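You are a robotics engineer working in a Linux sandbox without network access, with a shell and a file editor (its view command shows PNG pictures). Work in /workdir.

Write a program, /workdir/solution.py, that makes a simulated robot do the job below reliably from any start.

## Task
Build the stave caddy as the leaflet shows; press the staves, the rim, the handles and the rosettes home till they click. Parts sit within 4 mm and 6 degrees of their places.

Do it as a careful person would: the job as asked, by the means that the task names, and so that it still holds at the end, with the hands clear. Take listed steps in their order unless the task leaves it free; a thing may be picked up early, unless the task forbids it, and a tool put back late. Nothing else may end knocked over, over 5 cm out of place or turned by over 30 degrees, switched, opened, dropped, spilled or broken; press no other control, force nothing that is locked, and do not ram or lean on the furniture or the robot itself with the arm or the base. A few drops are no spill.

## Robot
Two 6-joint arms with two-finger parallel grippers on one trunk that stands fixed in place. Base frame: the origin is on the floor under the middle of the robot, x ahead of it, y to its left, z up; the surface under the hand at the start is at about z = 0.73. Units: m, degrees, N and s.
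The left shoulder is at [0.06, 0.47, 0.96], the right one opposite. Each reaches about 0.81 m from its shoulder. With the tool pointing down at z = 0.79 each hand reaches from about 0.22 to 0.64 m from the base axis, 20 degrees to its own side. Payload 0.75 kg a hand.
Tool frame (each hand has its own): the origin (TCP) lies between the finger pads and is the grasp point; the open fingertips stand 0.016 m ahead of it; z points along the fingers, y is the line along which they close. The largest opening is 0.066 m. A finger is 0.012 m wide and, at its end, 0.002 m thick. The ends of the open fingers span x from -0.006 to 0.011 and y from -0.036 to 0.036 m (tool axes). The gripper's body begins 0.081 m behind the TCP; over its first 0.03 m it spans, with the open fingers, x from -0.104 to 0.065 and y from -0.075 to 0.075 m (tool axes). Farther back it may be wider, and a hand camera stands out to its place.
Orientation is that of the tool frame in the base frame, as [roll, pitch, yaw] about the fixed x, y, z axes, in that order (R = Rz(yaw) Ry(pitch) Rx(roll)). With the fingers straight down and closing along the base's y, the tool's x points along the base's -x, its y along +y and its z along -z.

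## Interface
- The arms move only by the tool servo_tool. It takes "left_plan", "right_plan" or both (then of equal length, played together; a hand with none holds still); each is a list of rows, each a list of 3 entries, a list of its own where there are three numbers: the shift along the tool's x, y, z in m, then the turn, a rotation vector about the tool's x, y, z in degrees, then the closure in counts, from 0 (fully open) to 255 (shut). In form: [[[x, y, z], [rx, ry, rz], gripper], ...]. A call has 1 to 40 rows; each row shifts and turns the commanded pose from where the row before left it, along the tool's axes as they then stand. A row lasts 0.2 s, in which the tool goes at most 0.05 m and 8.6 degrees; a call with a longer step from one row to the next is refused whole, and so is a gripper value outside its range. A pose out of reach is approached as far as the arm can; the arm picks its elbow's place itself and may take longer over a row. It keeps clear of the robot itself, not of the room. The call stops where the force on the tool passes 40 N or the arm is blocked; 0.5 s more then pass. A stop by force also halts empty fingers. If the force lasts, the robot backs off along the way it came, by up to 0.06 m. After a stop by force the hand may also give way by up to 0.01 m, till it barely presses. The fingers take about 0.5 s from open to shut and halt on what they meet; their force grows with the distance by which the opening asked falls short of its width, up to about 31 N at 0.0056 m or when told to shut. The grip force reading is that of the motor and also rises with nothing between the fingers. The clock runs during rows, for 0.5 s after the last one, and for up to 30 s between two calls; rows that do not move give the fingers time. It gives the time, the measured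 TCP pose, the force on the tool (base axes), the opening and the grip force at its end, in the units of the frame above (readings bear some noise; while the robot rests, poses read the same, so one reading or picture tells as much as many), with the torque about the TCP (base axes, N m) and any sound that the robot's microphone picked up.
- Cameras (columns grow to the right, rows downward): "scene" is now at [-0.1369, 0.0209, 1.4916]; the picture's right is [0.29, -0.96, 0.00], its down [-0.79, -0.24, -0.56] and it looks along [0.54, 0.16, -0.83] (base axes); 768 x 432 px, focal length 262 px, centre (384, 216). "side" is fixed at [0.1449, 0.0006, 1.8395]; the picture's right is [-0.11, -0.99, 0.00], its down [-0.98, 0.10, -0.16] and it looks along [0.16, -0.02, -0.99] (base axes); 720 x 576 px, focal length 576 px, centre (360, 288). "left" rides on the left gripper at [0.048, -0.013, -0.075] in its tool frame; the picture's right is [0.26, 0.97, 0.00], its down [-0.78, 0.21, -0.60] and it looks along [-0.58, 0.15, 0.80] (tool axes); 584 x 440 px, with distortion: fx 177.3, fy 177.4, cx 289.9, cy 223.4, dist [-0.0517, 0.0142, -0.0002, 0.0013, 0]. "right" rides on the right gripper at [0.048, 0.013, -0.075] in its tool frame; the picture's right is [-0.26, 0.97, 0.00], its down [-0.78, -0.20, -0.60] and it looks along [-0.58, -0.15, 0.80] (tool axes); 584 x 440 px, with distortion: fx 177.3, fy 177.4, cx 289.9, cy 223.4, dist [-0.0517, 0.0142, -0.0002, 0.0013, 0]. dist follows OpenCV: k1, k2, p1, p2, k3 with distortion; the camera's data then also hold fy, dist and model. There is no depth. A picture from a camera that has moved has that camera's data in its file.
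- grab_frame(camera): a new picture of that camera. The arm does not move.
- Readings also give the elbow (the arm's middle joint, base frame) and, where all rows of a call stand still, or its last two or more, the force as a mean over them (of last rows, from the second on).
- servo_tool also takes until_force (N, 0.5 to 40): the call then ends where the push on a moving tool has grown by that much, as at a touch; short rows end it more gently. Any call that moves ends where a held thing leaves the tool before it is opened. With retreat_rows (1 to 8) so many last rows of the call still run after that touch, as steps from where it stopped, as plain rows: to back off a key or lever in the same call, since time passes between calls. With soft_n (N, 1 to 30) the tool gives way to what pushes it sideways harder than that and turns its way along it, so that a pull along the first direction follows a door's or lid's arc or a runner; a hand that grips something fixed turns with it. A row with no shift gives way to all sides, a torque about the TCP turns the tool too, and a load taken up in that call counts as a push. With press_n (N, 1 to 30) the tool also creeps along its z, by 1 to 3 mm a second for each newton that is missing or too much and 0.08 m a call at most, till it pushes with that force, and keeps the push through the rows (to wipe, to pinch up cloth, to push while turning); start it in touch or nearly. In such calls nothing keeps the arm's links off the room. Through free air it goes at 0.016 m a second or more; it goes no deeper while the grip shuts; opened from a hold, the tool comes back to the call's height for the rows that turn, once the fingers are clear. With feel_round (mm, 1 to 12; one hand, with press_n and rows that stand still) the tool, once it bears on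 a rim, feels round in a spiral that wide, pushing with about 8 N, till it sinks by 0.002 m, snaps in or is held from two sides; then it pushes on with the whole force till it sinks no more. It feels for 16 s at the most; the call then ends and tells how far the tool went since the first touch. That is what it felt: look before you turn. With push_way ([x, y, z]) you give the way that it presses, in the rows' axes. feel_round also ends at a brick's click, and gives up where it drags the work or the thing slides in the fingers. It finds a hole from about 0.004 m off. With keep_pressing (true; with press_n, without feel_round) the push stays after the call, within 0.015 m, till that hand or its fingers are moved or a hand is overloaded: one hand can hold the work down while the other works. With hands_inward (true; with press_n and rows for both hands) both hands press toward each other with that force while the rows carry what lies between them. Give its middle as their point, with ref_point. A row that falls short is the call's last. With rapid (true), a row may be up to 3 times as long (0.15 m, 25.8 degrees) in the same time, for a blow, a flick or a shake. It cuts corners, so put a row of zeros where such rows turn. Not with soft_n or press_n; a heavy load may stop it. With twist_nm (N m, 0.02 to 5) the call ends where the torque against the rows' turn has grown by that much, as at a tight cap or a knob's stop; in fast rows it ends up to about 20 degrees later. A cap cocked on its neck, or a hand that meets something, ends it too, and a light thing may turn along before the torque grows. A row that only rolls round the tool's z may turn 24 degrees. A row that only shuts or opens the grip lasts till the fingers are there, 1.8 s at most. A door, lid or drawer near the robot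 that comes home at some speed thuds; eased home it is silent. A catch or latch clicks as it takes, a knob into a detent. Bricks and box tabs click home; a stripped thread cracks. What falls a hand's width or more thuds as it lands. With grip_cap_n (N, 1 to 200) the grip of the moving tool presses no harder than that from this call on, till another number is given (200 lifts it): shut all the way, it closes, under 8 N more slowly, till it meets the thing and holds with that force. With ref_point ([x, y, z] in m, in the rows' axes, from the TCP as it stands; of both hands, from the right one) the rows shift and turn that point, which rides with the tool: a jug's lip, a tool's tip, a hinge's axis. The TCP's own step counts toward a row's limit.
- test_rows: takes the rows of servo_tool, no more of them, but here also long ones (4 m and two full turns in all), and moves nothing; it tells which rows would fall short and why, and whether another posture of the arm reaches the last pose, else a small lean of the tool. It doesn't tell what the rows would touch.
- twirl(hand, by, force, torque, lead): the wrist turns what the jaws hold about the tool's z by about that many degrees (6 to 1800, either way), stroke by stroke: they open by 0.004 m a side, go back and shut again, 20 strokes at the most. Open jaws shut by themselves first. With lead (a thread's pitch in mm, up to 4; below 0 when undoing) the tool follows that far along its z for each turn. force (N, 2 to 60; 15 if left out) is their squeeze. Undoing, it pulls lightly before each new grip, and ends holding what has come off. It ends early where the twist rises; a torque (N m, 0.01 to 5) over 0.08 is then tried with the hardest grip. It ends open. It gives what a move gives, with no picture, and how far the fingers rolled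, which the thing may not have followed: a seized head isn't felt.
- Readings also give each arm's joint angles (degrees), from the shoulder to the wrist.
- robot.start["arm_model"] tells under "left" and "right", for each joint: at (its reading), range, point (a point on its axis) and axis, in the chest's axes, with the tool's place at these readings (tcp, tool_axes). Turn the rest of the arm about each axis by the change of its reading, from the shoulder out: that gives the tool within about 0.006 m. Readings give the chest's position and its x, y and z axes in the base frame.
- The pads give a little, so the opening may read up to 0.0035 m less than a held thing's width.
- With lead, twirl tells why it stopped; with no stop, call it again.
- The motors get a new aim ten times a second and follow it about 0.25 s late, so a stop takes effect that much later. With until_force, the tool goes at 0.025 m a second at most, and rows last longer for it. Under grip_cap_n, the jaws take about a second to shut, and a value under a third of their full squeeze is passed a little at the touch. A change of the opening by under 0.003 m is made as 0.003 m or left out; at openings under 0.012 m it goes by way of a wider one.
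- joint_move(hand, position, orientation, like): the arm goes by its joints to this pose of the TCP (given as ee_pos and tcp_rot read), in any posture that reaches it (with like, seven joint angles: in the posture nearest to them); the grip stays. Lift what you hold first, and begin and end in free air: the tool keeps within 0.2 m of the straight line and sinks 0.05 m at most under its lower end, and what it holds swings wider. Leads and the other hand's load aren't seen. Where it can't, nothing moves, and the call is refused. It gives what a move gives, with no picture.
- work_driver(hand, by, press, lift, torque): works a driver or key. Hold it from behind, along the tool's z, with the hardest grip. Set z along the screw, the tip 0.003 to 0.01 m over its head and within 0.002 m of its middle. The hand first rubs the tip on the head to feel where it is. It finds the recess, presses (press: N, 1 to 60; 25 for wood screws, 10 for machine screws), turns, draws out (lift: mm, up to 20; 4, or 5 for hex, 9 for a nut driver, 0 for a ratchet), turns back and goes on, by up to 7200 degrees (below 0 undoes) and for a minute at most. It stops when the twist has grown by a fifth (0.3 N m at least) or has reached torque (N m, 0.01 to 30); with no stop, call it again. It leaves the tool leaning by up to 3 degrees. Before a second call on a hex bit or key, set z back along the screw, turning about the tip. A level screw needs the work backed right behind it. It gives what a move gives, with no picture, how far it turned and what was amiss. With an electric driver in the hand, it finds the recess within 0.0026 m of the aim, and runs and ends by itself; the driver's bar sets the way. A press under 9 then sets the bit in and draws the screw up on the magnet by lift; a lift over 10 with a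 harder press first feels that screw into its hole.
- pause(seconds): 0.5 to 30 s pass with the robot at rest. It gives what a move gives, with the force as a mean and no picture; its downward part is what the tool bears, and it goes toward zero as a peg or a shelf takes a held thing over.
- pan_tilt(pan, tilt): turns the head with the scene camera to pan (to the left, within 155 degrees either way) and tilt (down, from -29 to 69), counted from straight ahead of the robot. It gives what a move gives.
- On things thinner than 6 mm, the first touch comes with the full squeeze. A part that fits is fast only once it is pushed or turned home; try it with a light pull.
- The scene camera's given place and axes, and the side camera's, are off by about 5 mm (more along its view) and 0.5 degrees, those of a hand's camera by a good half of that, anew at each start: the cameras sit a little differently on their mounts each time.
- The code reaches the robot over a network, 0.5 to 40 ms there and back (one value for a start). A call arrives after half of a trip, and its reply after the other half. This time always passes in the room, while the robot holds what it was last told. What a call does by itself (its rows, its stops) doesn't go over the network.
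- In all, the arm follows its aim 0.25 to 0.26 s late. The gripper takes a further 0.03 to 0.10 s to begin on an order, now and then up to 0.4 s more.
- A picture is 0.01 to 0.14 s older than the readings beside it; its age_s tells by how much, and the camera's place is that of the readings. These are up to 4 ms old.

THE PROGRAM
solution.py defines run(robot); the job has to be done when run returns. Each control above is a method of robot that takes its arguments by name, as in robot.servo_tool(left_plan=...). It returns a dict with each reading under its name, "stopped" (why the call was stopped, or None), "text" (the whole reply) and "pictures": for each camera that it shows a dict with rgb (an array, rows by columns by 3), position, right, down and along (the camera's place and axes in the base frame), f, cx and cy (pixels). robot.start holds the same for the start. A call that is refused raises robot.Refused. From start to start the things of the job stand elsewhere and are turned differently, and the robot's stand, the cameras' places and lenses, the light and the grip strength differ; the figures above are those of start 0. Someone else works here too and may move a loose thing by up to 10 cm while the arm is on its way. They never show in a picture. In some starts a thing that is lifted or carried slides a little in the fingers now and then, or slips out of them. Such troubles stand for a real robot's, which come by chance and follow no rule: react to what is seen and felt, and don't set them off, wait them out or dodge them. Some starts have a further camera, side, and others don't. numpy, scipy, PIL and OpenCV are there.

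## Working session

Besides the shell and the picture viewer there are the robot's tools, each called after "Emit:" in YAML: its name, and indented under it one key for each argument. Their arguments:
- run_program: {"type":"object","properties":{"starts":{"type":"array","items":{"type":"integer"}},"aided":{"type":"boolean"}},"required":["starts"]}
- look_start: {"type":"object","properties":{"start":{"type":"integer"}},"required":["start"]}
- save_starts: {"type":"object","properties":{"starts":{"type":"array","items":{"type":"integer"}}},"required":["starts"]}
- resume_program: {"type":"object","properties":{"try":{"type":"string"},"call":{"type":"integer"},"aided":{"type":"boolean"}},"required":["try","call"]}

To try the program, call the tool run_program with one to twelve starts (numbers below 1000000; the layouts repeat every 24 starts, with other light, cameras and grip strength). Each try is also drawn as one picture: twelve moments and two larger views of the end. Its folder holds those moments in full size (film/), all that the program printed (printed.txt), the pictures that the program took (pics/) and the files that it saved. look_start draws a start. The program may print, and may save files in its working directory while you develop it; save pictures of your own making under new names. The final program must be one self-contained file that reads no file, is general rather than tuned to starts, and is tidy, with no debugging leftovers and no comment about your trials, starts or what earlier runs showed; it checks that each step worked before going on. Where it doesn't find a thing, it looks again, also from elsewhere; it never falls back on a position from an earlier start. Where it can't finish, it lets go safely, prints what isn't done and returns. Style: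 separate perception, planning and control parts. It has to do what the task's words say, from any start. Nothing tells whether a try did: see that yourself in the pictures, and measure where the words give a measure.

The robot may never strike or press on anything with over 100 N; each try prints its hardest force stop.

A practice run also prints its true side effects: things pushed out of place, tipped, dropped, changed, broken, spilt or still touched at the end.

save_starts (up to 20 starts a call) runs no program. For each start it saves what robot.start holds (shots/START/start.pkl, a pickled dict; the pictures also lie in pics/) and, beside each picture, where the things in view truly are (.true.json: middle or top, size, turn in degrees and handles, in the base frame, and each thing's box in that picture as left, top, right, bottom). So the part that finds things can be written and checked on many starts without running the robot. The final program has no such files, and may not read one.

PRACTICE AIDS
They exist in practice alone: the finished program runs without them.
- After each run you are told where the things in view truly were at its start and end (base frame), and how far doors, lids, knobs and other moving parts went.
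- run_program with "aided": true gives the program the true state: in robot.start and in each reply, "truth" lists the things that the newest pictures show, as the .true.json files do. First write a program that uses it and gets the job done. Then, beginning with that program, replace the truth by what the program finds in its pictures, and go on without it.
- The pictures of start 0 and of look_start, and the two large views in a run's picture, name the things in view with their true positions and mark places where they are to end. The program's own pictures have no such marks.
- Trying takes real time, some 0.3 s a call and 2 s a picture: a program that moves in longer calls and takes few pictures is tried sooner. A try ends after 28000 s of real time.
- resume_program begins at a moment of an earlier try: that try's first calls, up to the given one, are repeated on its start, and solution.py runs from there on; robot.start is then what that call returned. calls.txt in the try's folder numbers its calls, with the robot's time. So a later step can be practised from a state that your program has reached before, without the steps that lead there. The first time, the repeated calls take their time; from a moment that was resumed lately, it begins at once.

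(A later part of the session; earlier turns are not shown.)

```bash
cd /workdir/dev; cat src/42_staves.py src/43_pad.py src/44_bands.py src/48_caddy.py src/50_control.py
```

```text
# ======================================================================================
# Perception: the parts
# ======================================================================================

RACKED = (TRAY + RACK_HEIGHT + 4 * MM, TRAY + STAVE_LENGTH - STAVE_TAPER)


def find_rack(views, middle):
    """The pose of the stave rack, by its two rows of staves, and how clearly each stave shows."""
    chart = Chart(middle, 0.24, 0.0, 1.6 * MM)
    layer = np.concatenate([standing_score(views, rows, *RACKED) for rows in np.array_split(chart.points, 6)])
    layer = cv2.dilate(layer.astype(np.float32), np.ones((3, 3)))

    def paint(x, y):
        return (np.hypot(x[..., None] - RACK_PLACES[:, 0], y[..., None] - RACK_PLACES[:, 1]) < 1.6 * MM).any(-1)

    def score(trials):
        return standing_score(views, laid_out(trials, RACK_PLACES), *RACKED).mean(1)

    guesses = chart.matches(layer, paint, 0.11, np.arange(-45, 45.1, 1.5), 4, 0.006)
    best = max((climb(score, guess[:3], (MM, MM, 0.6), 4) for guess in guesses), key=lambda fit: fit[1])[0]
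    rack = flat_pose(*best[:2], TRAY, best[2])
    return rack, standing_score(views, apply(rack, RACK_PLACES), *RACKED)


def stave_outline(eye, feet, tops, bare, with_foot=False):
    """Points and tangents of staves as seen from the eye: the sides, from the share bare of their
    length up, then the top face and, if wanted, the near half of the foot."""
    feet, tops = np.asarray(feet)[..., None, :], np.asarray(tops)[..., None, :]
    axis = unit(tops - feet)
    side = unit(np.cross(axis, tops - eye))
    front = np.cross(axis, side)
    centres = feet + np.linspace(bare, 0.95, 6)[:, None] * (tops - feet)
    points = [centres + STAVE_RADIUS * side, centres - STAVE_RADIUS * side]
    tangents = [np.broadcast_to(axis, centres.shape)] * 2
    arcs = [(tops, STAVE_END_RADIUS, np.arange(0, 360, 36))]
    if with_foot:
        arcs.append((feet + STAVE_TAPER * axis, STAVE_RADIUS, np.linspace(-50, 50, 8)))
    for centre, radius, angles in arcs:
        cos, sin = np.cos(np.radians(angles))[:, None], np.sin(np.radians(angles))[:, None]
        points.append(centre + radius * (cos * front + sin * side))
        tangents.append(cos * side - sin * front)
    return np.concatenate(points, -2), np.concatenate(tangents, -2)


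def fit_stave(view, ends, grid, spread, bare, with_foot=False):
    """The foot and the top of a stave whose ends(parameters) are nearly known, and the fit's support."""
    def outline(parameters, eye):
        return stave_outline(eye, *ends(parameters), bare, with_foot)

    trials = np.array(list(itertools.product(*grid)), float)
    scores = edge_strength(view, *outline(trials, view.eye))[0].mean(1) - 0.01 * (soften(trials / spread, 1) ** 2).sum(1)
    parameters, marks = fit_outline([view], outline, spread, trials[scores.argmax()], reaches=(2.0, 1.5))
    return *ends(parameters), support(marks)


def sight_standing_stave(view, foot):
    """Foot, top and support of an upright stave near this foot."""
    def ends(shift):
        place = foot + shift @ np.eye(3)[:2] * MM
        return place, place + STAVE_LENGTH * UP

    return fit_stave(view, ends, [np.arange(-9, 9.1, 0.75)] * 2, (6, 6), 0.3)


def sight_loose_stave(view, foot):
    """Foot, top and support of a stave that stands in the hole with this foot, and may lean."""
    def ends(shift):
        lean = shift @ np.eye(3)[:2] * MM
        return foot + 0 * lean, foot + STAVE_LENGTH * unit(lean + STAVE_LENGTH * UP)

    return fit_stave(view, ends, [np.arange(-14, 14.1, 0.75)] * 2, (8, 8), 0.2)


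def sight_held_stave(view, tool, stave):
    """The pose of the stave in the fingers, which may have swung in them or slid, and its support."""
    foot, top = apply(stave, [(0, 0, 0), STAVE_LENGTH * UP])
    across = tool[:3, 1]
    along = unit(np.cross(across, UP))

    def ends(p):
        upper = top + p[..., 2:] @ np.array([along, across, UP]) * MM
        lower = foot + p[..., :2] @ np.array([along, across]) * MM
        return upper + STAVE_LENGTH * unit(lower - upper), upper

    view = copy.copy(view)
    view.free = np.ones_like(view.free)
    grid = [np.arange(-24, 24.1, 1), np.arange(-5, 5.1, 1), np.arange(-4, 4.1, 1), [0], np.arange(-14, 6.1, 2)]
    foot, top, backing = fit_stave(view, ends, grid, (6, 2, 1.5, 0.5, 1), 0.06, with_foot=True)
    return pose(foot, turn_onto(stave[:3, 2], top - foot) @ stave[:3, :3]), backing


PAD_CORE = box_sides(*np.subtract(PAD_HALF, PAD_ROUNDING), 3 * MM, 9)


def blueness(view):
    if "blue" not in view.cache:
        view.cache["blue"] = 150 * np.log((view.rgb[..., 2] + 15) / (view.rgb[..., 1] + 15))
    return view.cache["blue"]


def fit_pad(views, place, spread):
    """The pose of the pad's underside, from a guess, and how well its outline bears that out."""
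    def outline(change, eye):
        pad = moved(place, change)
        points, normals = apply(pad, PAD_CORE[0]), PAD_CORE[1] @ pad[:3, :3].T
        far = ((eye - points) * normals).sum(1) < 0
        points[:, 2] += np.where(far, PAD_THICKNESS - PAD_ROUNDING, PAD_ROUNDING)
        tangents = np.cross(UP, normals)
        return points + PAD_ROUNDING * unit(np.cross(tangents, eye - points)), tangents

    change, marks = fit_outline(views, outline, spread, layer=blueness, reaches=(6, 3, 2))
    return moved(place, change), support(marks)


def pad_guesses(view, middle, half, z):
    """Poses of patches that are purple and as large as the pad, the likeliest first."""
    chart = Chart(middle, half, z + 0.7 * PAD_THICKNESS, 2 * MM)
    shown = view.shows(chart.points)
    if not shown.any():
        return []
    layer = chart.of(view, blueness(view))
    layer = shown * np.clip(layer - np.median(layer[shown]), -15, 70)

    def paint(x, y):
        beyond = box_distance(x, y, *PAD_HALF)
        inside, around = beyond < 0, (beyond > 4 * MM) & (beyond < 16 * MM)
        return inside / inside.sum() - around / around.sum()

    found = chart.matches(layer, paint, 0.07, np.arange(0, 180, 5), 3, 0.05)
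    return [flat_pose(x, y, z, yaw) for x, y, yaw, score in found if score > 12]


def find_pads(view, middle, half, z, spread=(10, 10, 10)):
    """Poses at which the view seems to show the pad lying at height z, the likeliest first."""
    fits = [fit_pad([view], guess, spread) for guess in pad_guesses(view, middle, half, z)]
    return [place for place, backing in sorted(fits, key=lambda fit: -fit[1]) if backing > 0.6]


def redness(view):
    if "red" not in view.cache:
        view.cache["red"] = np.log(view.rgb + 10) @ np.float32([100, -170, 70])
    return view.cache["red"]


def find_rosettes(view, middle, half, z):
    """The middles of the red rosettes whose faces are at height z."""
    chart = Chart(middle, half, z, 1.5 * MM)
    layer = view.shows(chart.points) * np.clip(chart.of(view, redness(view)), 0, 70)

    def paint(x, y):
        r = np.hypot(x, y) / ROSETTE_RADIUS
        petals, heart, around = (r > 0.5) & (r < 0.85), r < 0.25, (r > 1.2) & (r < 1.6)
        return petals / petals.sum() - 0.4 * heart / heart.sum() - 0.6 * around / around.sum()

    return [np.array([x, y, z]) for x, y, _, score in chart.matches(layer, paint, 0.025, [0], 4, 0.025) if score > 25]


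def ring_line(half_x, half_y, radius, step):
    """Points and tangents along a rectangle with rounded corners."""
    points, tangents = [], []
    for angle, (out, along) in zip((0, 90, 180, 270), itertools.cycle([(half_x, half_y), (half_y, half_x)])):
        straight = np.linspace(radius - along, along - radius, int(2 * along / step))
        points += [out * heading(angle) + s * heading(angle + 90) for s in straight]
        points.append((out - radius) * heading(angle) + (along - radius) * heading(angle + 90) + radius * heading(angle + 45))
        tangents += [heading(angle + 90)] * len(straight) + [heading(angle + 135)]
    return np.array(points), np.array(tangents)


BAND_LINE = ring_line(*BAND_HALF, BAND_CORNER, 3.5 * MM)


def band_outline(place, eye):
    """Points and tangents of both outlines of a band's wall, as seen from the eye."""
    centres, tangents = apply(place, BAND_LINE[0] + BAND_HEIGHT / 2 * UP), BAND_LINE[1] @ place[:3, :3].T
    side = unit(np.cross(tangents, centres - eye))
    offset = 3 * MM * side + 5.2 * MM * np.sign(side @ place[:3, 2])[:, None] * place[:3, 2]
    return np.vstack([centres + offset, centres - offset]), np.vstack([tangents, tangents])


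def roughness(view):
    """How busy the picture is about each pixel, from 0 to 1."""
    if "rough" not in view.cache:
        light = cv2.GaussianBlur(np.log(view.rgb + 25), (0, 0), 0.8)
        slope = np.hypot(cv2.Sobel(light, cv2.CV_32F, 1, 0), cv2.Sobel(light, cv2.CV_32F, 0, 1)).mean(2) / 8
        view.cache["rough"] = cv2.GaussianBlur(slope / (slope + 0.04), (0, 0), 1.0)
    return view.cache["rough"]


def band_guesses(view, middle, half, z):
    """Poses of rings that are as large as a band and rougher than what is about them."""
    chart = Chart(middle, half, z + 0.6 * BAND_HEIGHT, 2 * MM)
    shown = view.shows(chart.points)
    if not shown.any():
        return []
    layer = chart.of(view, roughness(view))
    layer = shown * (layer - np.median(layer[shown]))

    def paint(x, y):
        beyond = box_distance(x, y, *BAND_HALF, BAND_CORNER)
        wall, inside, outside = np.abs(beyond) < 4 * MM, np.abs(beyond + 20 * MM) < 6 * MM, np.abs(beyond - 16 * MM) < 4 * MM
        return wall / wall.sum() - 0.7 * inside / inside.sum() - 0.3 * outside / outside.sum()

    found = chart.matches(layer, paint, 0.1, np.arange(0, 180, 4), 6, 0.06)
    return [flat_pose(x, y, z, yaw) for x, y, yaw, score in found if score > 0.16]


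def fit_band(views, place, spread):
    """A band's pose, from a guess, and its support; spread is that of its shifts (mm) and turns."""
    change, marks = fit_outline(views, lambda c, eye: band_outline(nudged(place, c), eye), spread, reaches=(5, 3, 2))
    return nudged(place, change), support(marks)


def band_colour(view, place):
    """The colour that most of a band's top has, and the share that has it."""
    top = apply(place, BAND_LINE[0] + (BAND_HEIGHT - 2 * MM) * UP)
    top = top[view.shows(top)]
    if len(top) < 30:
        return None, 0.0
    red, green, blue = np.log(view.read(view.project(top)) + 10).T
    looks = np.column_stack([red - green, blue - green, green])[:, None] - list(BANDS.values())
    votes = np.bincount(np.linalg.norm(looks * [1, 1, 0.3], axis=2).argmin(1), minlength=len(BANDS))
    return list(BANDS)[votes.argmax()], votes.max() / len(top)


def find_bands(view, middle, half, z, spread=(8, 8, 3, 1, 1, 8)):
    """The poses of the bands that the view seems to show at about height z, by colour."""
    found = {}
    for place, backing in (fit_band([view], guess, spread) for guess in band_guesses(view, middle, half, z)):
        colour, share = band_colour(view, place)
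        if backing > 0.45 and share > 0.65:
            found.setdefault(colour, place)
    return found


def fit_caddy(views, place, standing, layers):
    """The base's pose, from a guess, by its free holes and by the staves above so many bands.

    Returns the pose, the fit's support, and the support for each hole or its stave.
    """
    bare = max(0.3, (HOLE_DEPTH + layers * BAND_HEIGHT + 2 * MM) / STAVE_LENGTH)
    if not standing.all():
        views = [view.behind([apply(place, PAD_BODY)]) for view in views]

    def outline(change, eye):
        holes = apply(moved(place, change), STAVE_HOLES)
        staves = stave_outline(eye, holes - HOLE_DEPTH * UP, holes + (STAVE_LENGTH - HOLE_DEPTH) * UP, bare)
        rings = circles(holes, HOLE_RADIUS, 22)
        return [np.where(standing[:, None, None], stave, ring.reshape(stave.shape)).reshape(-1, 3)
                for stave, ring in zip(staves, rings)]

    change, marks = fit_outline(views, outline, (10, 10, 10))
    each = marks.reshape(len(views), len(STAVE_HOLES), -1).swapaxes(0, 1)
    return moved(place, change), support(marks), np.array([support(m) for m in each])

# ======================================================================================
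# Control
# ======================================================================================

STIFFNESS = np.array([43.0, 265.0, 227.0, 10.4, 37.0, 10.4])
# How far each joint's aim lies beyond the joint while it turns down (first row) or up;
# for the shoulder, per metre of reach.
TRAILS = np.array([[-0.27, -4.0, -0.8, -0.15, -0.3, -0.25], [0.27, -1.1, 0.0, 0.15, -0.05, 0.25]])
OPEN = 66 * MM


def closure_for(width):
    return int(round(np.clip(255 * (1 - width / OPEN), 0, 255)))


class Arm:
    """Drives one arm to true poses, allowing for the sag and the friction of its soft joints."""

    def __init__(self, robot, name):
        self.robot, self.name, self.chain = robot, name, Chain(name)
        self.closure, self.clicks = 0, 0
        self.load, self.load_bodies = np.eye(4), []
        self.take(robot.start)
        self.assume(self.joints)
        self.trails, self.run_up = TRAILS.copy(), np.zeros(6)

    def take(self, reply):
        rotation = Rotation.from_euler("xyz", reply[self.name + "_tcp_rot"], degrees=True).as_matrix()
        self.joints = self.chain.solve(pose(reply[self.name + "_ee_pos"], rotation))
        self.width = reply[self.name + "_width"]
        self.force = np.array(reply[self.name + "_wrist_force"], float)
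        self.reply = reply
        self.clicks += sum(str(reply.get("heard")).count(sound) for sound in ("snap", "click"))

    def assume(self, aim):
        """Takes it that the robot's command stands at these joint aims."""
        self.aim, self.command = np.array(aim), self.chain.forward(aim)
        self.goal, self.trail = self.joints.copy(), aim - self.joints
        self.strain, self.side_push = np.zeros(6), np.zeros(3)

    @property
    def tool(self):
        return self.chain.true_pose(self.joints)

    @property
    def target(self):
        return self.chain.true_pose(self.goal)

    @property
    def holds(self):
        """Whether something keeps the fingers apart."""
        return self.width > OPEN * (1 - self.closure / 255) + 2.5 * MM

    def at(self, point):
        """Where a point of the tool is."""
        return apply(self.tool, point)

    def loading(self, q):
        """Scale of each joint's trail: the shoulder's grows with the reach."""
        wrist = self.chain.links(q)[1][4]
        return np.array([1, np.linalg.norm((wrist - self.chain.shoulder)[:2]), 1, 1, 1, 1])

    def jump(self, tool):
        """Goes to a pose by the joints, after which the robot's aim is known exactly."""
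        q = self.chain.joints_for(tool)
        aim = self.chain.forward(q)
        angles = Rotation.from_matrix(aim[:3, :3]).as_euler("xyz", degrees=True)
        self.take(self.robot.joint_move(hand=self.name, position=aim[:3, 3].tolist(), orientation=angles.tolist(),
                                        like=np.insert(q, 2, 0.0).tolist()))
        self.assume(q)

    def rows_to(self, aim, eased):
        """Rows that take the robot's command to these joint aims; eased rows slow down towards the end."""
        start, end = self.command, self.chain.forward(aim)
        distance, angle = gap(start, end)
        count = int(max(distance / 0.047, angle / 8.2)) + 1
        shares = list(np.arange(1, count + 1) / count)
        while eased and (1 - ([0] + shares)[-2]) * (distance + angle * 2 * MM) > 1.5 * MM:
            shares.insert(-1, (1 + ([0] + shares)[-2]) / 2)
        rows = []
        for share in shares:
            step = inverse(self.command) @ blend(start, end, share)
            shift, turn = np.round(step[:3, 3], 4), np.round(to_rotvec(step[:3, :3]), 2)
            rows.append([shift.tolist(), turn.tolist(), self.closure])
            self.command = self.command @ pose(shift, from_rotvec(turn))
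        self.aim = np.array(aim)
        return rows

    def send(self, aims, rest=1, **options):
        """Plays these joint aims as rows and waits for some rows more."""
        rows = [row for k, aim in enumerate(aims) for row in self.rows_to(aim, k == len(aims) - 1)]
        rows += [[[0, 0, 0], [0, 0, 0], self.closure]] * rest
        for first in range(0, len(rows), 40):
            self.take(self.robot.servo_tool(**{self.name + "_plan": rows[first:first + 40]}, **options))
            if self.reply["stopped"]:
                self.assume(self.joints + self.trail)
                raise Trouble("the %s arm was stopped: %s" % (self.name, self.reply["stopped"]))
            if "out of reach" in self.reply["text"]:
                self.assume(self.joints + self.trail)
                raise Trouble("the %s arm fell short" % self.name)

    def aims_along(self, waypoints, stride):
        """Joint aims for straight lines through the waypoints, each ahead of its joint by the trail."""
        aims, start = [], self.target
        self.run_up = np.zeros(6)
        for end in waypoints:
            distance, angle = gap(start, end)
            count = int(max(distance / stride, angle / 7.5)) + 1
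            for k in range(count):
                q = self.chain.joints_for(blend(start, end, (k + 1) / count))
                step = q - self.goal
                self.run_up = np.where(step * self.run_up > 0, self.run_up + step, step)
                wanted = np.where(step > 0, self.trails[1], self.trails[0]) * self.loading(q)
                self.trail = self.trail + (wanted - self.trail) * np.clip(np.abs(self.run_up) / 0.05 - 0.5, 0, 1)
                self.goal = q
                aims.append(q + self.trail)
            start = end
        return aims

    def move(self, *waypoints, stride=0.04, rest=1, free=True):
        """Moves through the waypoints; in free air, learns the trails from where it has got to."""
        self.send(self.aims_along(waypoints, stride), rest)
        if free:
            self.goal, self.trail = self.joints.copy(), self.aim - self.joints
            surprise = np.clip(self.trail / self.loading(self.goal) - self.trails, -1, 1)
            self.trails += 0.35 * surprise * [self.run_up < -0.07, self.run_up > 0.07]

    def travel(self, tool, height, width=None):
        """Rises to a height, crosses over without winding up the wrist, and comes down to a pose."""
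        start, end = (shifted(m, max(height - m[2, 3], 0) * UP) for m in (self.target, tool))
        first, last = self.chain.solve(start), self.chain.solve(end)
        count = int(np.abs(last - first).max() / 20) + 1
        over = [pose(blend(start, end, share)[:3, 3], self.chain.forward(first + share * (last - first))[:3, :3])
                for share in np.arange(1, count) / count]
        if width is not None:
            if gap(start, self.target)[0] > MM:
                self.move(start, rest=0, free=False)
            self.closure = closure_for(width)
        self.move(start, *over, end, tool)

    def settle(self, tool, point=(0, 0, 0), within=0.7 * MM, tries=5):
        """Moves until a point of the tool is where this pose puts it."""
        for _ in range(tries):
            distance = np.linalg.norm(self.at(point) - apply(tool, point))
            if distance < within and gap(self.tool, tool)[1] < 0.7:
                break
            self.move(tool, stride=0.01)

    def grip(self, width, **options):
        self.closure = closure_for(width)
        self.send([], rest=4, **options)

    def bear(self, tool, point, newtons, stride=0.008):
        """Takes a point of the tool to a place, at whatever height it bears, and pushes it down there.

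        The aims are strained beyond the joints so that the push is straight; what the point then
        misses sideways is made up for in the next push.
        """
        place = apply(tool, point)
        aims = np.array(self.aims_along([shifted(tool, UP * (self.at(point) - place))], stride))
        aims = np.vstack([aims, aims[-1]])
        levers = self.chain.levers(self.goal + self.chain.offsets, place)
        strain = np.degrees(levers @ (self.side_push - newtons * UP) / STIFFNESS)
        strains, self.strain = np.linspace(self.strain, strain, len(aims) + 1)[1:], strain
        self.send(aims + strains)
        miss = (place - self.at(point)) * [1, 1, 0]
        self.side_push += 0.6 * np.linalg.solve(levers.T / STIFFNESS @ levers, miss) * [1, 1, 0]
        self.side_push = np.clip(self.side_push, -6, 6)

    def relax(self):
        """Stops pushing and stays where it is."""
        aim = self.joints + self.trails.mean(0) * self.loading(self.joints)
        self.send(np.linspace(self.aim, aim, 3)[1:])
        self.assume(aim)

    def press(self, tool, point, most, give):
        """Pushes down at a pose, harder and harder, until a click; returns whether one came.

        It ends without one at the most force, or when the point has sunk by more than give.
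        """
        clicks, lowest = self.clicks, self.at(point)[2] - give
        for newtons in np.arange(4, most + 13, 3):
            self.bear(tool, point, newtons)
            note("press", newtons, (self.at(point) - apply(tool, point)) / MM, self.force, self.clicks - clicks)
            if self.clicks > clicks or self.force[2] > most or self.at(point)[2] < lowest:
                break
        self.relax()
        return self.clicks > clicks

    def rise(self, height, stride=0.012):
        self.move(shifted(self.target, height * UP), stride=stride, free=False)

    def past_load(self, view):
        """The view without what the held part hides."""
        return view.behind([apply(self.tool @ self.load, body) for body in self.load_bodies if self.holds])

    def look(self):
        picture = self.robot.grab_frame(camera=self.name)["pictures"][self.name]
        view = View(picture, self.tool @ self.chain.mount(), self.joints.copy(), self.width)
        mask_fingers(view, self.chain.mount())
        return view
```

```bash
cd /workdir/dev; cat src/60_plan.py src/70_job.py
```

```text
# ======================================================================================
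# Planning
# ======================================================================================

SAFE_HEIGHT = 0.875
FINGERTIP = 16.6 * MM
# Cross-sections of a finger: z, the span of x, and the span of y from its inner face (mm).
FINGER_SECTIONS = np.array([(16.6, -6, 6, 0, 2), (5, -7, 10, 0, 7), (-10, -12, 14, 2, 14), (-26, -18, 18, 4, 22),
                            (-45, -25, 27, 6, 30), (-65, -30, 27, 6, 42)])
# The gripper's rail, its camera and what stands out behind: spans of x, y and z (mm).
BODY_BOXES = [((-30, 30), (-75, 75), (-111, -81)), ((0, 68), (-36, 36), (-120, -72)),
              ((-104, 0), (-36, 36), (-120, -81)), ((-45, 45), (-45, 45), (-220, -120))]


@functools.lru_cache(None)
def hand_points(width):
    """Points on the surface of a hand with this opening, in the tool frame."""
    points = []
    for z in np.r_[np.linspace(16.6, -14, 9), -20, -26, -35, -45, -55, -65]:
        x0, x1, y0, y1 = (np.interp(-z, -FINGER_SECTIONS[:, 0], column) for column in FINGER_SECTIONS.T[1:])
        ring = [(x0, y0), (x0, (y0 + y1) / 2), (0.5 * x0, y1), (0, y1), (0.5 * x1, y1), (x1, (y0 + y1) / 2), (x1, y0), (0, y0)]
        points += [(x, side * (y + width / MM / 2), z) for x, y in ring for side in (-1, 1)]
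    for box in BODY_BOXES:
        points += itertools.product(*(np.linspace(low, high, int((high - low) / 16) + 2) for low, high in box))
    return np.array(points) * MM


class Block:
    """Something to keep clear of: an upright prism with rounded corners, hollow if it has a wall."""

    def __init__(self, place, half, top, radius=0.0, wall=None):
        self.inward, self.half, self.top, self.radius, self.wall = inverse(place), half, top, radius, wall

    def distance(self, points):
        local = apply(self.inward, points)
        aside = box_distance(local[..., 0], local[..., 1], *self.half, self.radius)
        if self.wall:
            aside = np.abs(aside + self.wall / 2) - self.wall / 2
        above = points[..., 2] - self.top
        return np.hypot(np.maximum(aside, 0), np.maximum(above, 0)) + np.minimum(np.maximum(aside, above), 0)


def post(point, radius, top):
    return Block(pose(point), (radius, radius), top, radius)


PLATFORM = Block(pose(), (0.183, 0.7), 0.845)


def clearance(tool, width, blocks):
    points = apply(tool, hand_points(width))
    return min(block.distance(points).min() for block in [PLATFORM, *blocks])


def ease(chain, tool, width, blocks=(), lift=0.0):
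    """How well a pose suits the arm, also when lifted: up to 1 with reach and room to spare, below 0 without."""
    reach = min(chain.margin(tool), chain.margin(shifted(tool, lift * UP)), 10) / 10
    if reach < -1:
        return reach - 10
    room = min(clearance(tool, width, blocks) / (6 * MM), 1)
    return 0.8 * min(reach, room) + 0.1 * (reach + room)


def best_transfer(chain, grips, width, starts, ends):
    """The easiest way to take a part from one place to another.

    grips are tool poses in the part's frame, each with a price. starts and ends each hold the part's
    poses that are as good as one another, the blocks there and the lift needed.
    Returns the ease, the grip and the part's poses at the start and at the end.
    """
    plans = []
    for grip, price in grips:
        chosen = [max(((ease(chain, place @ grip, width, blocks, lift) - 0.05 * twist(chain, place @ grip), place)
                       for place in places), key=lambda choice: choice[0]) for places, blocks, lift in (starts, ends)]
        eases = [choice[0] for choice in chosen]
        plans.append((0.8 * min(eases) + 0.1 * sum(eases) - price, grip, chosen[0][1], chosen[1][1]))
    return max(plans, key=lambda plan: plan[0])


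def twist(chain, tool):
    """How far the wrist is rolled, in quarter turns."""
    return np.abs(chain.solve(tool)[[3, 5]]).sum() / 90


def either_way(place):
    return [place, place @ flat_pose(0, 0, 0, 180)]


def grip_at(place, rotation, point):
    """The tool pose with this rotation that has a point of the tool at a place."""
    return pose(place - rotation @ point, rotation)


def lowest_corner(lean):
    """The fingertips' lowest point in a hand that leans."""
    return np.array([6 * MM * np.clip(lean / 3, -1, 1), 0, FINGERTIP])


def viewpoint(chain, target, distance, turn=0.0, lean=0.0, side=0.0, floor=SAFE_HEIGHT):
    """A tool pose from which the camera has the target in its clear view; None if there is none."""
    out = bearing(target - chain.shoulder)
    for back, extra in itertools.product((0, 0.03, 0.06, 0.1), sorted(range(-32, 60, 4), key=lambda e: abs(e - 1))):
        rotation = from_rotvec(side * heading(out)) @ hand_down(out + turn, lean + extra, out)
        eye = target - (distance + back) * rotation @ unit([-0.1, 0, 1])
        tool = pose(eye - rotation @ chain.mount()[:3, 3], rotation)
        if tool[2, 3] > floor and eye[0] > 0.2 and chain.margin(tool) > 3:
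            return tool
    return None


def work_spot(points, room, base):
    """Where both arms reach the base best, and a spot farther out for turning it on the way."""
    labels, _ = ndimage.label(room > 0.04)
    own = labels == labels.ravel()[np.linalg.norm((points - base[:3, 3])[..., :2], axis=-1).argmin()]

    def nearest(ideal, wanted):
        cost = np.linalg.norm(points[..., :2] - ideal, axis=-1) + 3 * np.maximum(wanted - room, 0) + ~own
        return flat_pose(*points.reshape(-1, 3)[cost.argmin(), :2], BASE_TOP, -10)

    spot = nearest((0.31, -0.02), 0.072)
    return spot, nearest(spot[:2, 3] + (0.09, 0), 0.088)


def plan_haul(chain, start, end):
    """Grip, opening and ease for hauling the base by two fingertips set into two of its holes."""
    plans = []
    for (a, b), lean in itertools.product(itertools.permutations(STAVE_HOLES, 2), (41, 36, 31)):
        width = round(np.linalg.norm(b - a) - 2 * MM, 4)
        if 0.03 < width < 0.06:
            grip = grip_at((a + b) / 2, hand_down(bearing(b - a) - 90, lean), lowest_corner(lean))
            tools = [blend(start, end, share) @ grip for share in (0, 0.5, 1)]
            worst = min(ease(chain, tool, width, lift=0.03) for tool in tools)
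            price = (41 - lean) / 40 + 0.3 * (width < 0.05) + 0.1 * max(twist(chain, tool) for tool in tools)
            plans.append((min(worst, 0.6) - price, grip, width, worst))
    return max(plans, key=lambda plan: plan[0])[1:]


def pad_grips():
    """Grips across the pad's width, with the fingertips just above its underside."""
    return [(grip_at(np.array([x, 0, 3]) * MM, hand_down(0, lean), lowest_corner(lean)), abs(lean) / 150 + abs(x) / 100)
            for x in (0, -12, 12, -24, 24) for lean in range(-30, 31, 6)]


def band_grips():
    """Grips of a band's wall whose inner finger comes between two staves."""
    walls = [((x + shift, 48, 7), 0) for x in (-18, 18) for shift in (-4, 0, 4)] + [((64, y, 7), 90) for y in (-4, 0, 4)]
    return [(grip_at(np.array(place) * MM, hand_down(yaw + turn, lean), lowest_corner(lean) * [0.5, 0, 1]), abs(lean) / 100)
            for place, yaw in walls for turn in (0, 180) for lean in range(-32, 41, 8)]


def stave_grip(chain, stations):
    """Tool poses, with one lean, for holding a stave by its top; stations hold top, opening, blocks and lift."""
    plans = []
    for lean in range(10, 46, 5):
        chosen = []
        for top, width, blocks, lift in stations:
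            tools = [(pose(top - 5 * MM * UP, hand_down(bearing(top - chain.shoulder) + turn, lean)), abs(turn) / 150)
                     for turn in range(-36, 37, 9)]
            chosen.append(max(((ease(chain, tool, width, blocks, lift) - price, tool) for tool, price in tools),
                              key=lambda choice: choice[0]))
        plans.append((min(choice[0] for choice in chosen) - abs(lean - 15) / 100, [choice[1] for choice in chosen]))
    return max(plans, key=lambda plan: plan[0])


def easiest(chain, tools, width, blocks=(), lift=0.06):
    """Of some tool poses, the one that suits the arm best."""
    return max(tools, key=lambda tool: ease(chain, tool, width, blocks, lift) - 0.15 * twist(chain, tool))


def holding_pose(chain, top, load, blocks):
    """The tool pose for holding a stave upright with its top at a place."""
    tools = [flat_pose(*top - STAVE_LENGTH * UP, yaw) @ inverse(load) for yaw in range(0, 360, 9)]
    return easiest(chain, tools, 0.02, blocks, 0.11)


def tapping_pose(chain, point, blocks):
    """The tool pose for pressing on a point with the shut fingertips, and the point of the tool that presses."""
    out = bearing(point - chain.shoulder)
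    plans = []
    for turn, lean in itertools.product(range(-60, 61, 15), range(0, 41, 8)):
        tip = lowest_corner(lean) * [0.6, 0, 1]
        tool = grip_at(point, hand_down(out + turn, lean), tip)
        easy = ease(chain, shifted(tool, 6 * MM * UP), 0.0, blocks, 0.03)
        plans.append((easy - 0.15 * twist(chain, tool) - lean / 150, tool, tip))
    return max(plans, key=lambda plan: plan[0])[1:]


# ======================================================================================
# The job: what is known of the table, and finding things on it
# ======================================================================================

# Distance, turn, lean and side lean of the views in which an arm learns its offsets.
LEARNING_VIEWS = [(0.22, 0, 0, 0), (0.21, -45, 10, 0), (0.21, 0, 10, -22), (0.21, 45, 10, 0), (0.21, 0, 10, 22),
                  (0.24, 0, 35, 0), (0.28, 20, 0, 0)]
PLATE_HEIGHTS = {"base": BASE_TOP, "rim": TRAY + RIM_THICKNESS}
MIDDLE_SPOTS = [(0.44, 0.0), (0.32, 0.0), (0.55, 0.0), (0.44, 0.12), (0.44, -0.12)]
LEFT_SPOTS = [(0.43, 0.28), (0.33, 0.22), (0.53, 0.2), (0.56, 0.38), (0.33, 0.4), (0.25, 0.28), (0.45, 0.48), (0.62, 0.28)]
RIGHT_SPOTS = [(0.33, -0.22), (0.25, -0.25), (0.43, -0.25), (0.33, -0.4), (0.45, -0.42), (0.23, -0.42), (0.33, -0.1),
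               (0.55, -0.3), (0.55, -0.48), (0.33, -0.58)]


class Scout:
    """Looks for the parts with the hands' cameras and remembers where they are."""

    def __init__(self, robot):
        self.left, self.right = Arm(robot, "left"), Arm(robot, "right")
        self.records, self.outlines, self.table_views = [], {}, []
        self.places, self.rosettes = {}, []
        self.looks, self.layers = 0, 0
        self.standing = np.zeros(len(STAVE_HOLES), bool)
        self.racked = np.ones(len(RACK_PLACES), bool)

    def home(self, arm):
        return pose((0.33, -0.36 * arm.chain.side, 1.0), hand_down(20 * arm.chain.side))

    def park(self, arm):
        if gap(arm.target, self.home(arm))[0] > 0.02:
            arm.travel(self.home(arm), 0.94)

    def look_at(self, arm, target, *how, floor=SAFE_HEIGHT):
        """Pictures the target; None if the arm cannot get such a view."""
        tool = viewpoint(arm.chain, np.asarray(target, float), *how, floor=floor)
        if tool is None:
            return None
        arm.travel(tool, floor)
        return arm.past_load(arm.look())

    def sweep(self, arm, spots, floor=SAFE_HEIGHT):
        """Overviews of these spots of the table, one after the other."""
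        for (x, y), turn in zip(spots, itertools.cycle((0, -30, 25))):
            view = self.look_at(arm, (x, y, TRAY), 0.3, turn, floor=floor)
            if view is not None:
                yield view, (x, y)

    def near(self, arm, place, spots, floor=SAFE_HEIGHT):
        """Views of a place: two close ones, then overviews about it and of other spots."""
        for _ in range(2):
            self.looks += 1
            turn = (0, 30, -30)[self.looks % 3]
            view = self.look_at(arm, place - (0, 0.12 * arm.chain.side * arm.holds, 0), 0.22, turn, floor=floor)
            if view is not None:
                yield view, place[:2]
        around = [place[:2] + shift for shift in ((0, 0), (0.08, 0), (0, 0.1), (0, -0.1))]
        yield from self.sweep(arm, around + spots, floor)

    def learn(self, arm, name, spots, views):
        """Finds a plate and pictures it from several sides, for the arm's calibration."""
        z, taken = PLATE_HEIGHTS[name], []
        for view, _ in self.sweep(arm, spots):
            taken.append(view)
            sighting = sight_plates(view, z).get(name)
            if sighting:
                break
        else:
            raise Trouble("the %s is not to be seen" % name)
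        self.records.append((arm.chain, name, z, sighting))
        for how in views:
            view = self.look_at(arm, sighting.plate[:3, 3], *how)
            if view is not None:
                taken.append(view)
                found = sight_plates(view, z).get(name)
                if found:
                    sighting = found
                    self.records.append((arm.chain, name, z, found))
        if arm.chain not in self.outlines:
            arm.chain.mount_error, self.outlines[arm.chain] = sight_fingers(arm.chain, taken)
        plates = calibrate(self.records, self.outlines)
        for (_, kind, height, _), plate in zip(self.records, plates):
            self.places[kind] = levelled(plate, height)
        self.table_views += [(arm.chain, view) for view in taken]
        for chain, view in self.table_views:
            view.camera = chain.true_pose(view.joints) @ chain.mount()

    def get_ready(self):
        """Calibrates both arms on the base and the rim, and finds the stave rack."""
        for arm in (self.left, self.right):
            arm.jump(self.home(arm))
        self.learn(self.left, "base", MIDDLE_SPOTS, LEARNING_VIEWS)
        self.park(self.left)
        self.learn(self.right, "base", [self.places["base"][:2, 3]] + MIDDLE_SPOTS, LEARNING_VIEWS)
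        self.learn(self.right, "rim", RIGHT_SPOTS, LEARNING_VIEWS[:4])
        self.seek_rack()

    def seek_rack(self):
        """Finds the stave rack, starting behind the rim, and notes the rosettes that lie about it."""
        for spot in [self.places["rim"][:2, 3] + (0.2, -0.07), (0.5, -0.3), (0.6, -0.3), (0.5, -0.4), (0.5, -0.2)]:
            views = [self.look_at(self.right, (*spot, 0.78), 0.24, turn, 15) for turn in (-25, 25)]
            views = [view for view in views if view is not None]
            if views:
                rack, scores = find_rack(views, spot)
                note("rack", rack[:2, 3], scores)
                if np.median(scores) > 0.15:
                    self.places["rack"] = rack
                    return
        raise Trouble("the staves are not to be seen")

    def layer_height(self, more=0):
        return BASE_TOP + (self.layers + more) * BAND_HEIGHT

    def caddy_guesses(self, view):
        """Poses at which the view may show the base, beginning with the known one."""
        known = self.places["base"]
        yield known
        for pad in find_pads(view, known[:2, 3], 0.2, BASE_TOP):
            yield turned_like(pad, known)
        if self.layers:
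            for band in band_guesses(view, known[:2, 3], 0.25, self.layer_height(-1)):
                yield turned_like(levelled(band, BASE_TOP), known)
        sighting = sight_plates(view, BASE_TOP, least=7).get("base")
        if sighting:
            yield turned_like(levelled(sighting.plate, BASE_TOP), known)

    def spot_caddy(self, view):
        """Notes the base's pose if the view shows it; returns whether it does."""
        fits = []
        for guess in self.caddy_guesses(view):
            fits.append(fit_caddy([view], guess, self.standing, self.layers))
            if fits[-1][1] > 0.7:
                break
        place, backing, each = max(fits, key=lambda fit: fit[1])
        known = self.places["base"]
        note("caddy", (place - known)[:2, 3] / MM, wrap(yaw_of(place) - yaw_of(known)), [f[1] for f in fits], each)
        if backing > 0.5:
            self.places["base"], self.marks = place, each
        return backing > 0.5

    def seek_caddy(self, arm, floor=SAFE_HEIGHT):
        """Finds the base where it was, or else near by; returns the view that shows it."""
        for view, _ in self.near(arm, self.places["base"][:3, 3], MIDDLE_SPOTS, floor):
            if self.spot_caddy(view):
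                return view
        raise Trouble("the base is not to be seen")

    def seek_pad(self):
        """Finds the pad in two views that agree, and notes the rosettes that they show."""
        arm = self.right
        start = self.places["pad"] if "pad" in self.places else self.places["rack"] @ flat_pose(-0.2, -0.09, 0, 0)
        for view, spot in self.near(arm, start[:3, 3], RIGHT_SPOTS + MIDDLE_SPOTS):
            for pad in find_pads(view, spot, 0.25, TRAY, ANY_LEVEL):
                second = self.look_at(arm, pad[:3, 3], 0.19, -25)
                for again in find_pads(second, pad[:2, 3], 0.1, pad[2, 3], ANY_LEVEL) if second else []:
                    if np.linalg.norm((again - pad)[:2, 3]) < 0.012:
                        self.places["pad"] = fit_pad([view, second], again, ANY_LEVEL)[0]
                        self.rosettes = [rosette for v in (view, second)
                                         for rosette in find_rosettes(v, pad[:2, 3], 0.13, TRAY + ROSETTE_FACE)]
                        return self.places["pad"]
        raise Trouble("the pad is not to be seen")

    def seek_band(self, colour):
        """Finds a band in two views that agree, and notes the other bands that they show."""
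        arm = self.left
        start = self.places[colour][:3, 3] if colour in self.places else np.array([*LEFT_SPOTS[0], TRAY])
        for view, spot in self.near(arm, start, LEFT_SPOTS + MIDDLE_SPOTS):
            found = find_bands(view, spot, 0.28, TRAY)
            self.places.update(found)
            if colour in found:
                band = found[colour]
                second = self.look_at(arm, band[:3, 3], 0.22, -25)
                again = find_bands(second, band[:2, 3], 0.28, band[2, 3]) if second else {}
                self.places.update(again)
                if colour in again and np.linalg.norm((again[colour] - band)[:2, 3]) < 0.012:
                    self.places[colour] = fit_band([view, second], again[colour], (8, 8, 8, 4, 4, 8))[0]
                    return self.places[colour]
        raise Trouble("the %s band is not to be seen" % colour)

    def band_blocks(self):
        """The bands that wait for their turn."""
        return [Block(self.places[colour], np.add(BAND_HALF, BAND_WALL / 2), TRAY + BAND_HEIGHT, BAND_CORNER, BAND_WALL)
                for colour in list(BANDS)[self.layers + 1:] if colour in self.places]

    def tray_blocks(self, without=None):
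        """What stands on the right tray, but for the stave in one slot."""
        rack = self.places["rack"]
        blocks = [Block(rack, (0.035, 0.112), TRAY + RACK_HEIGHT),
                  Block(rack @ ROSETTE_RACK, (0.012, 0.045), TRAY + RACK_HEIGHT),
                  Block(rack @ HANDLE_RACK, (0.047, 0.039), TRAY + 0.055)]
        blocks += [post(apply(rack, RACK_PLACES[slot]), STAVE_RADIUS, TRAY + STAVE_LENGTH)
                   for slot in np.flatnonzero(self.racked) if slot != without]
        return blocks + [post(face, ROSETTE_RADIUS, face[2] + 2 * MM) for face in self.rosettes]

    def stave_blocks(self):
        return [post(hole, STAVE_RADIUS, STAVE_TOP) for hole in apply(self.places["base"], STAVE_HOLES[self.standing])]
```

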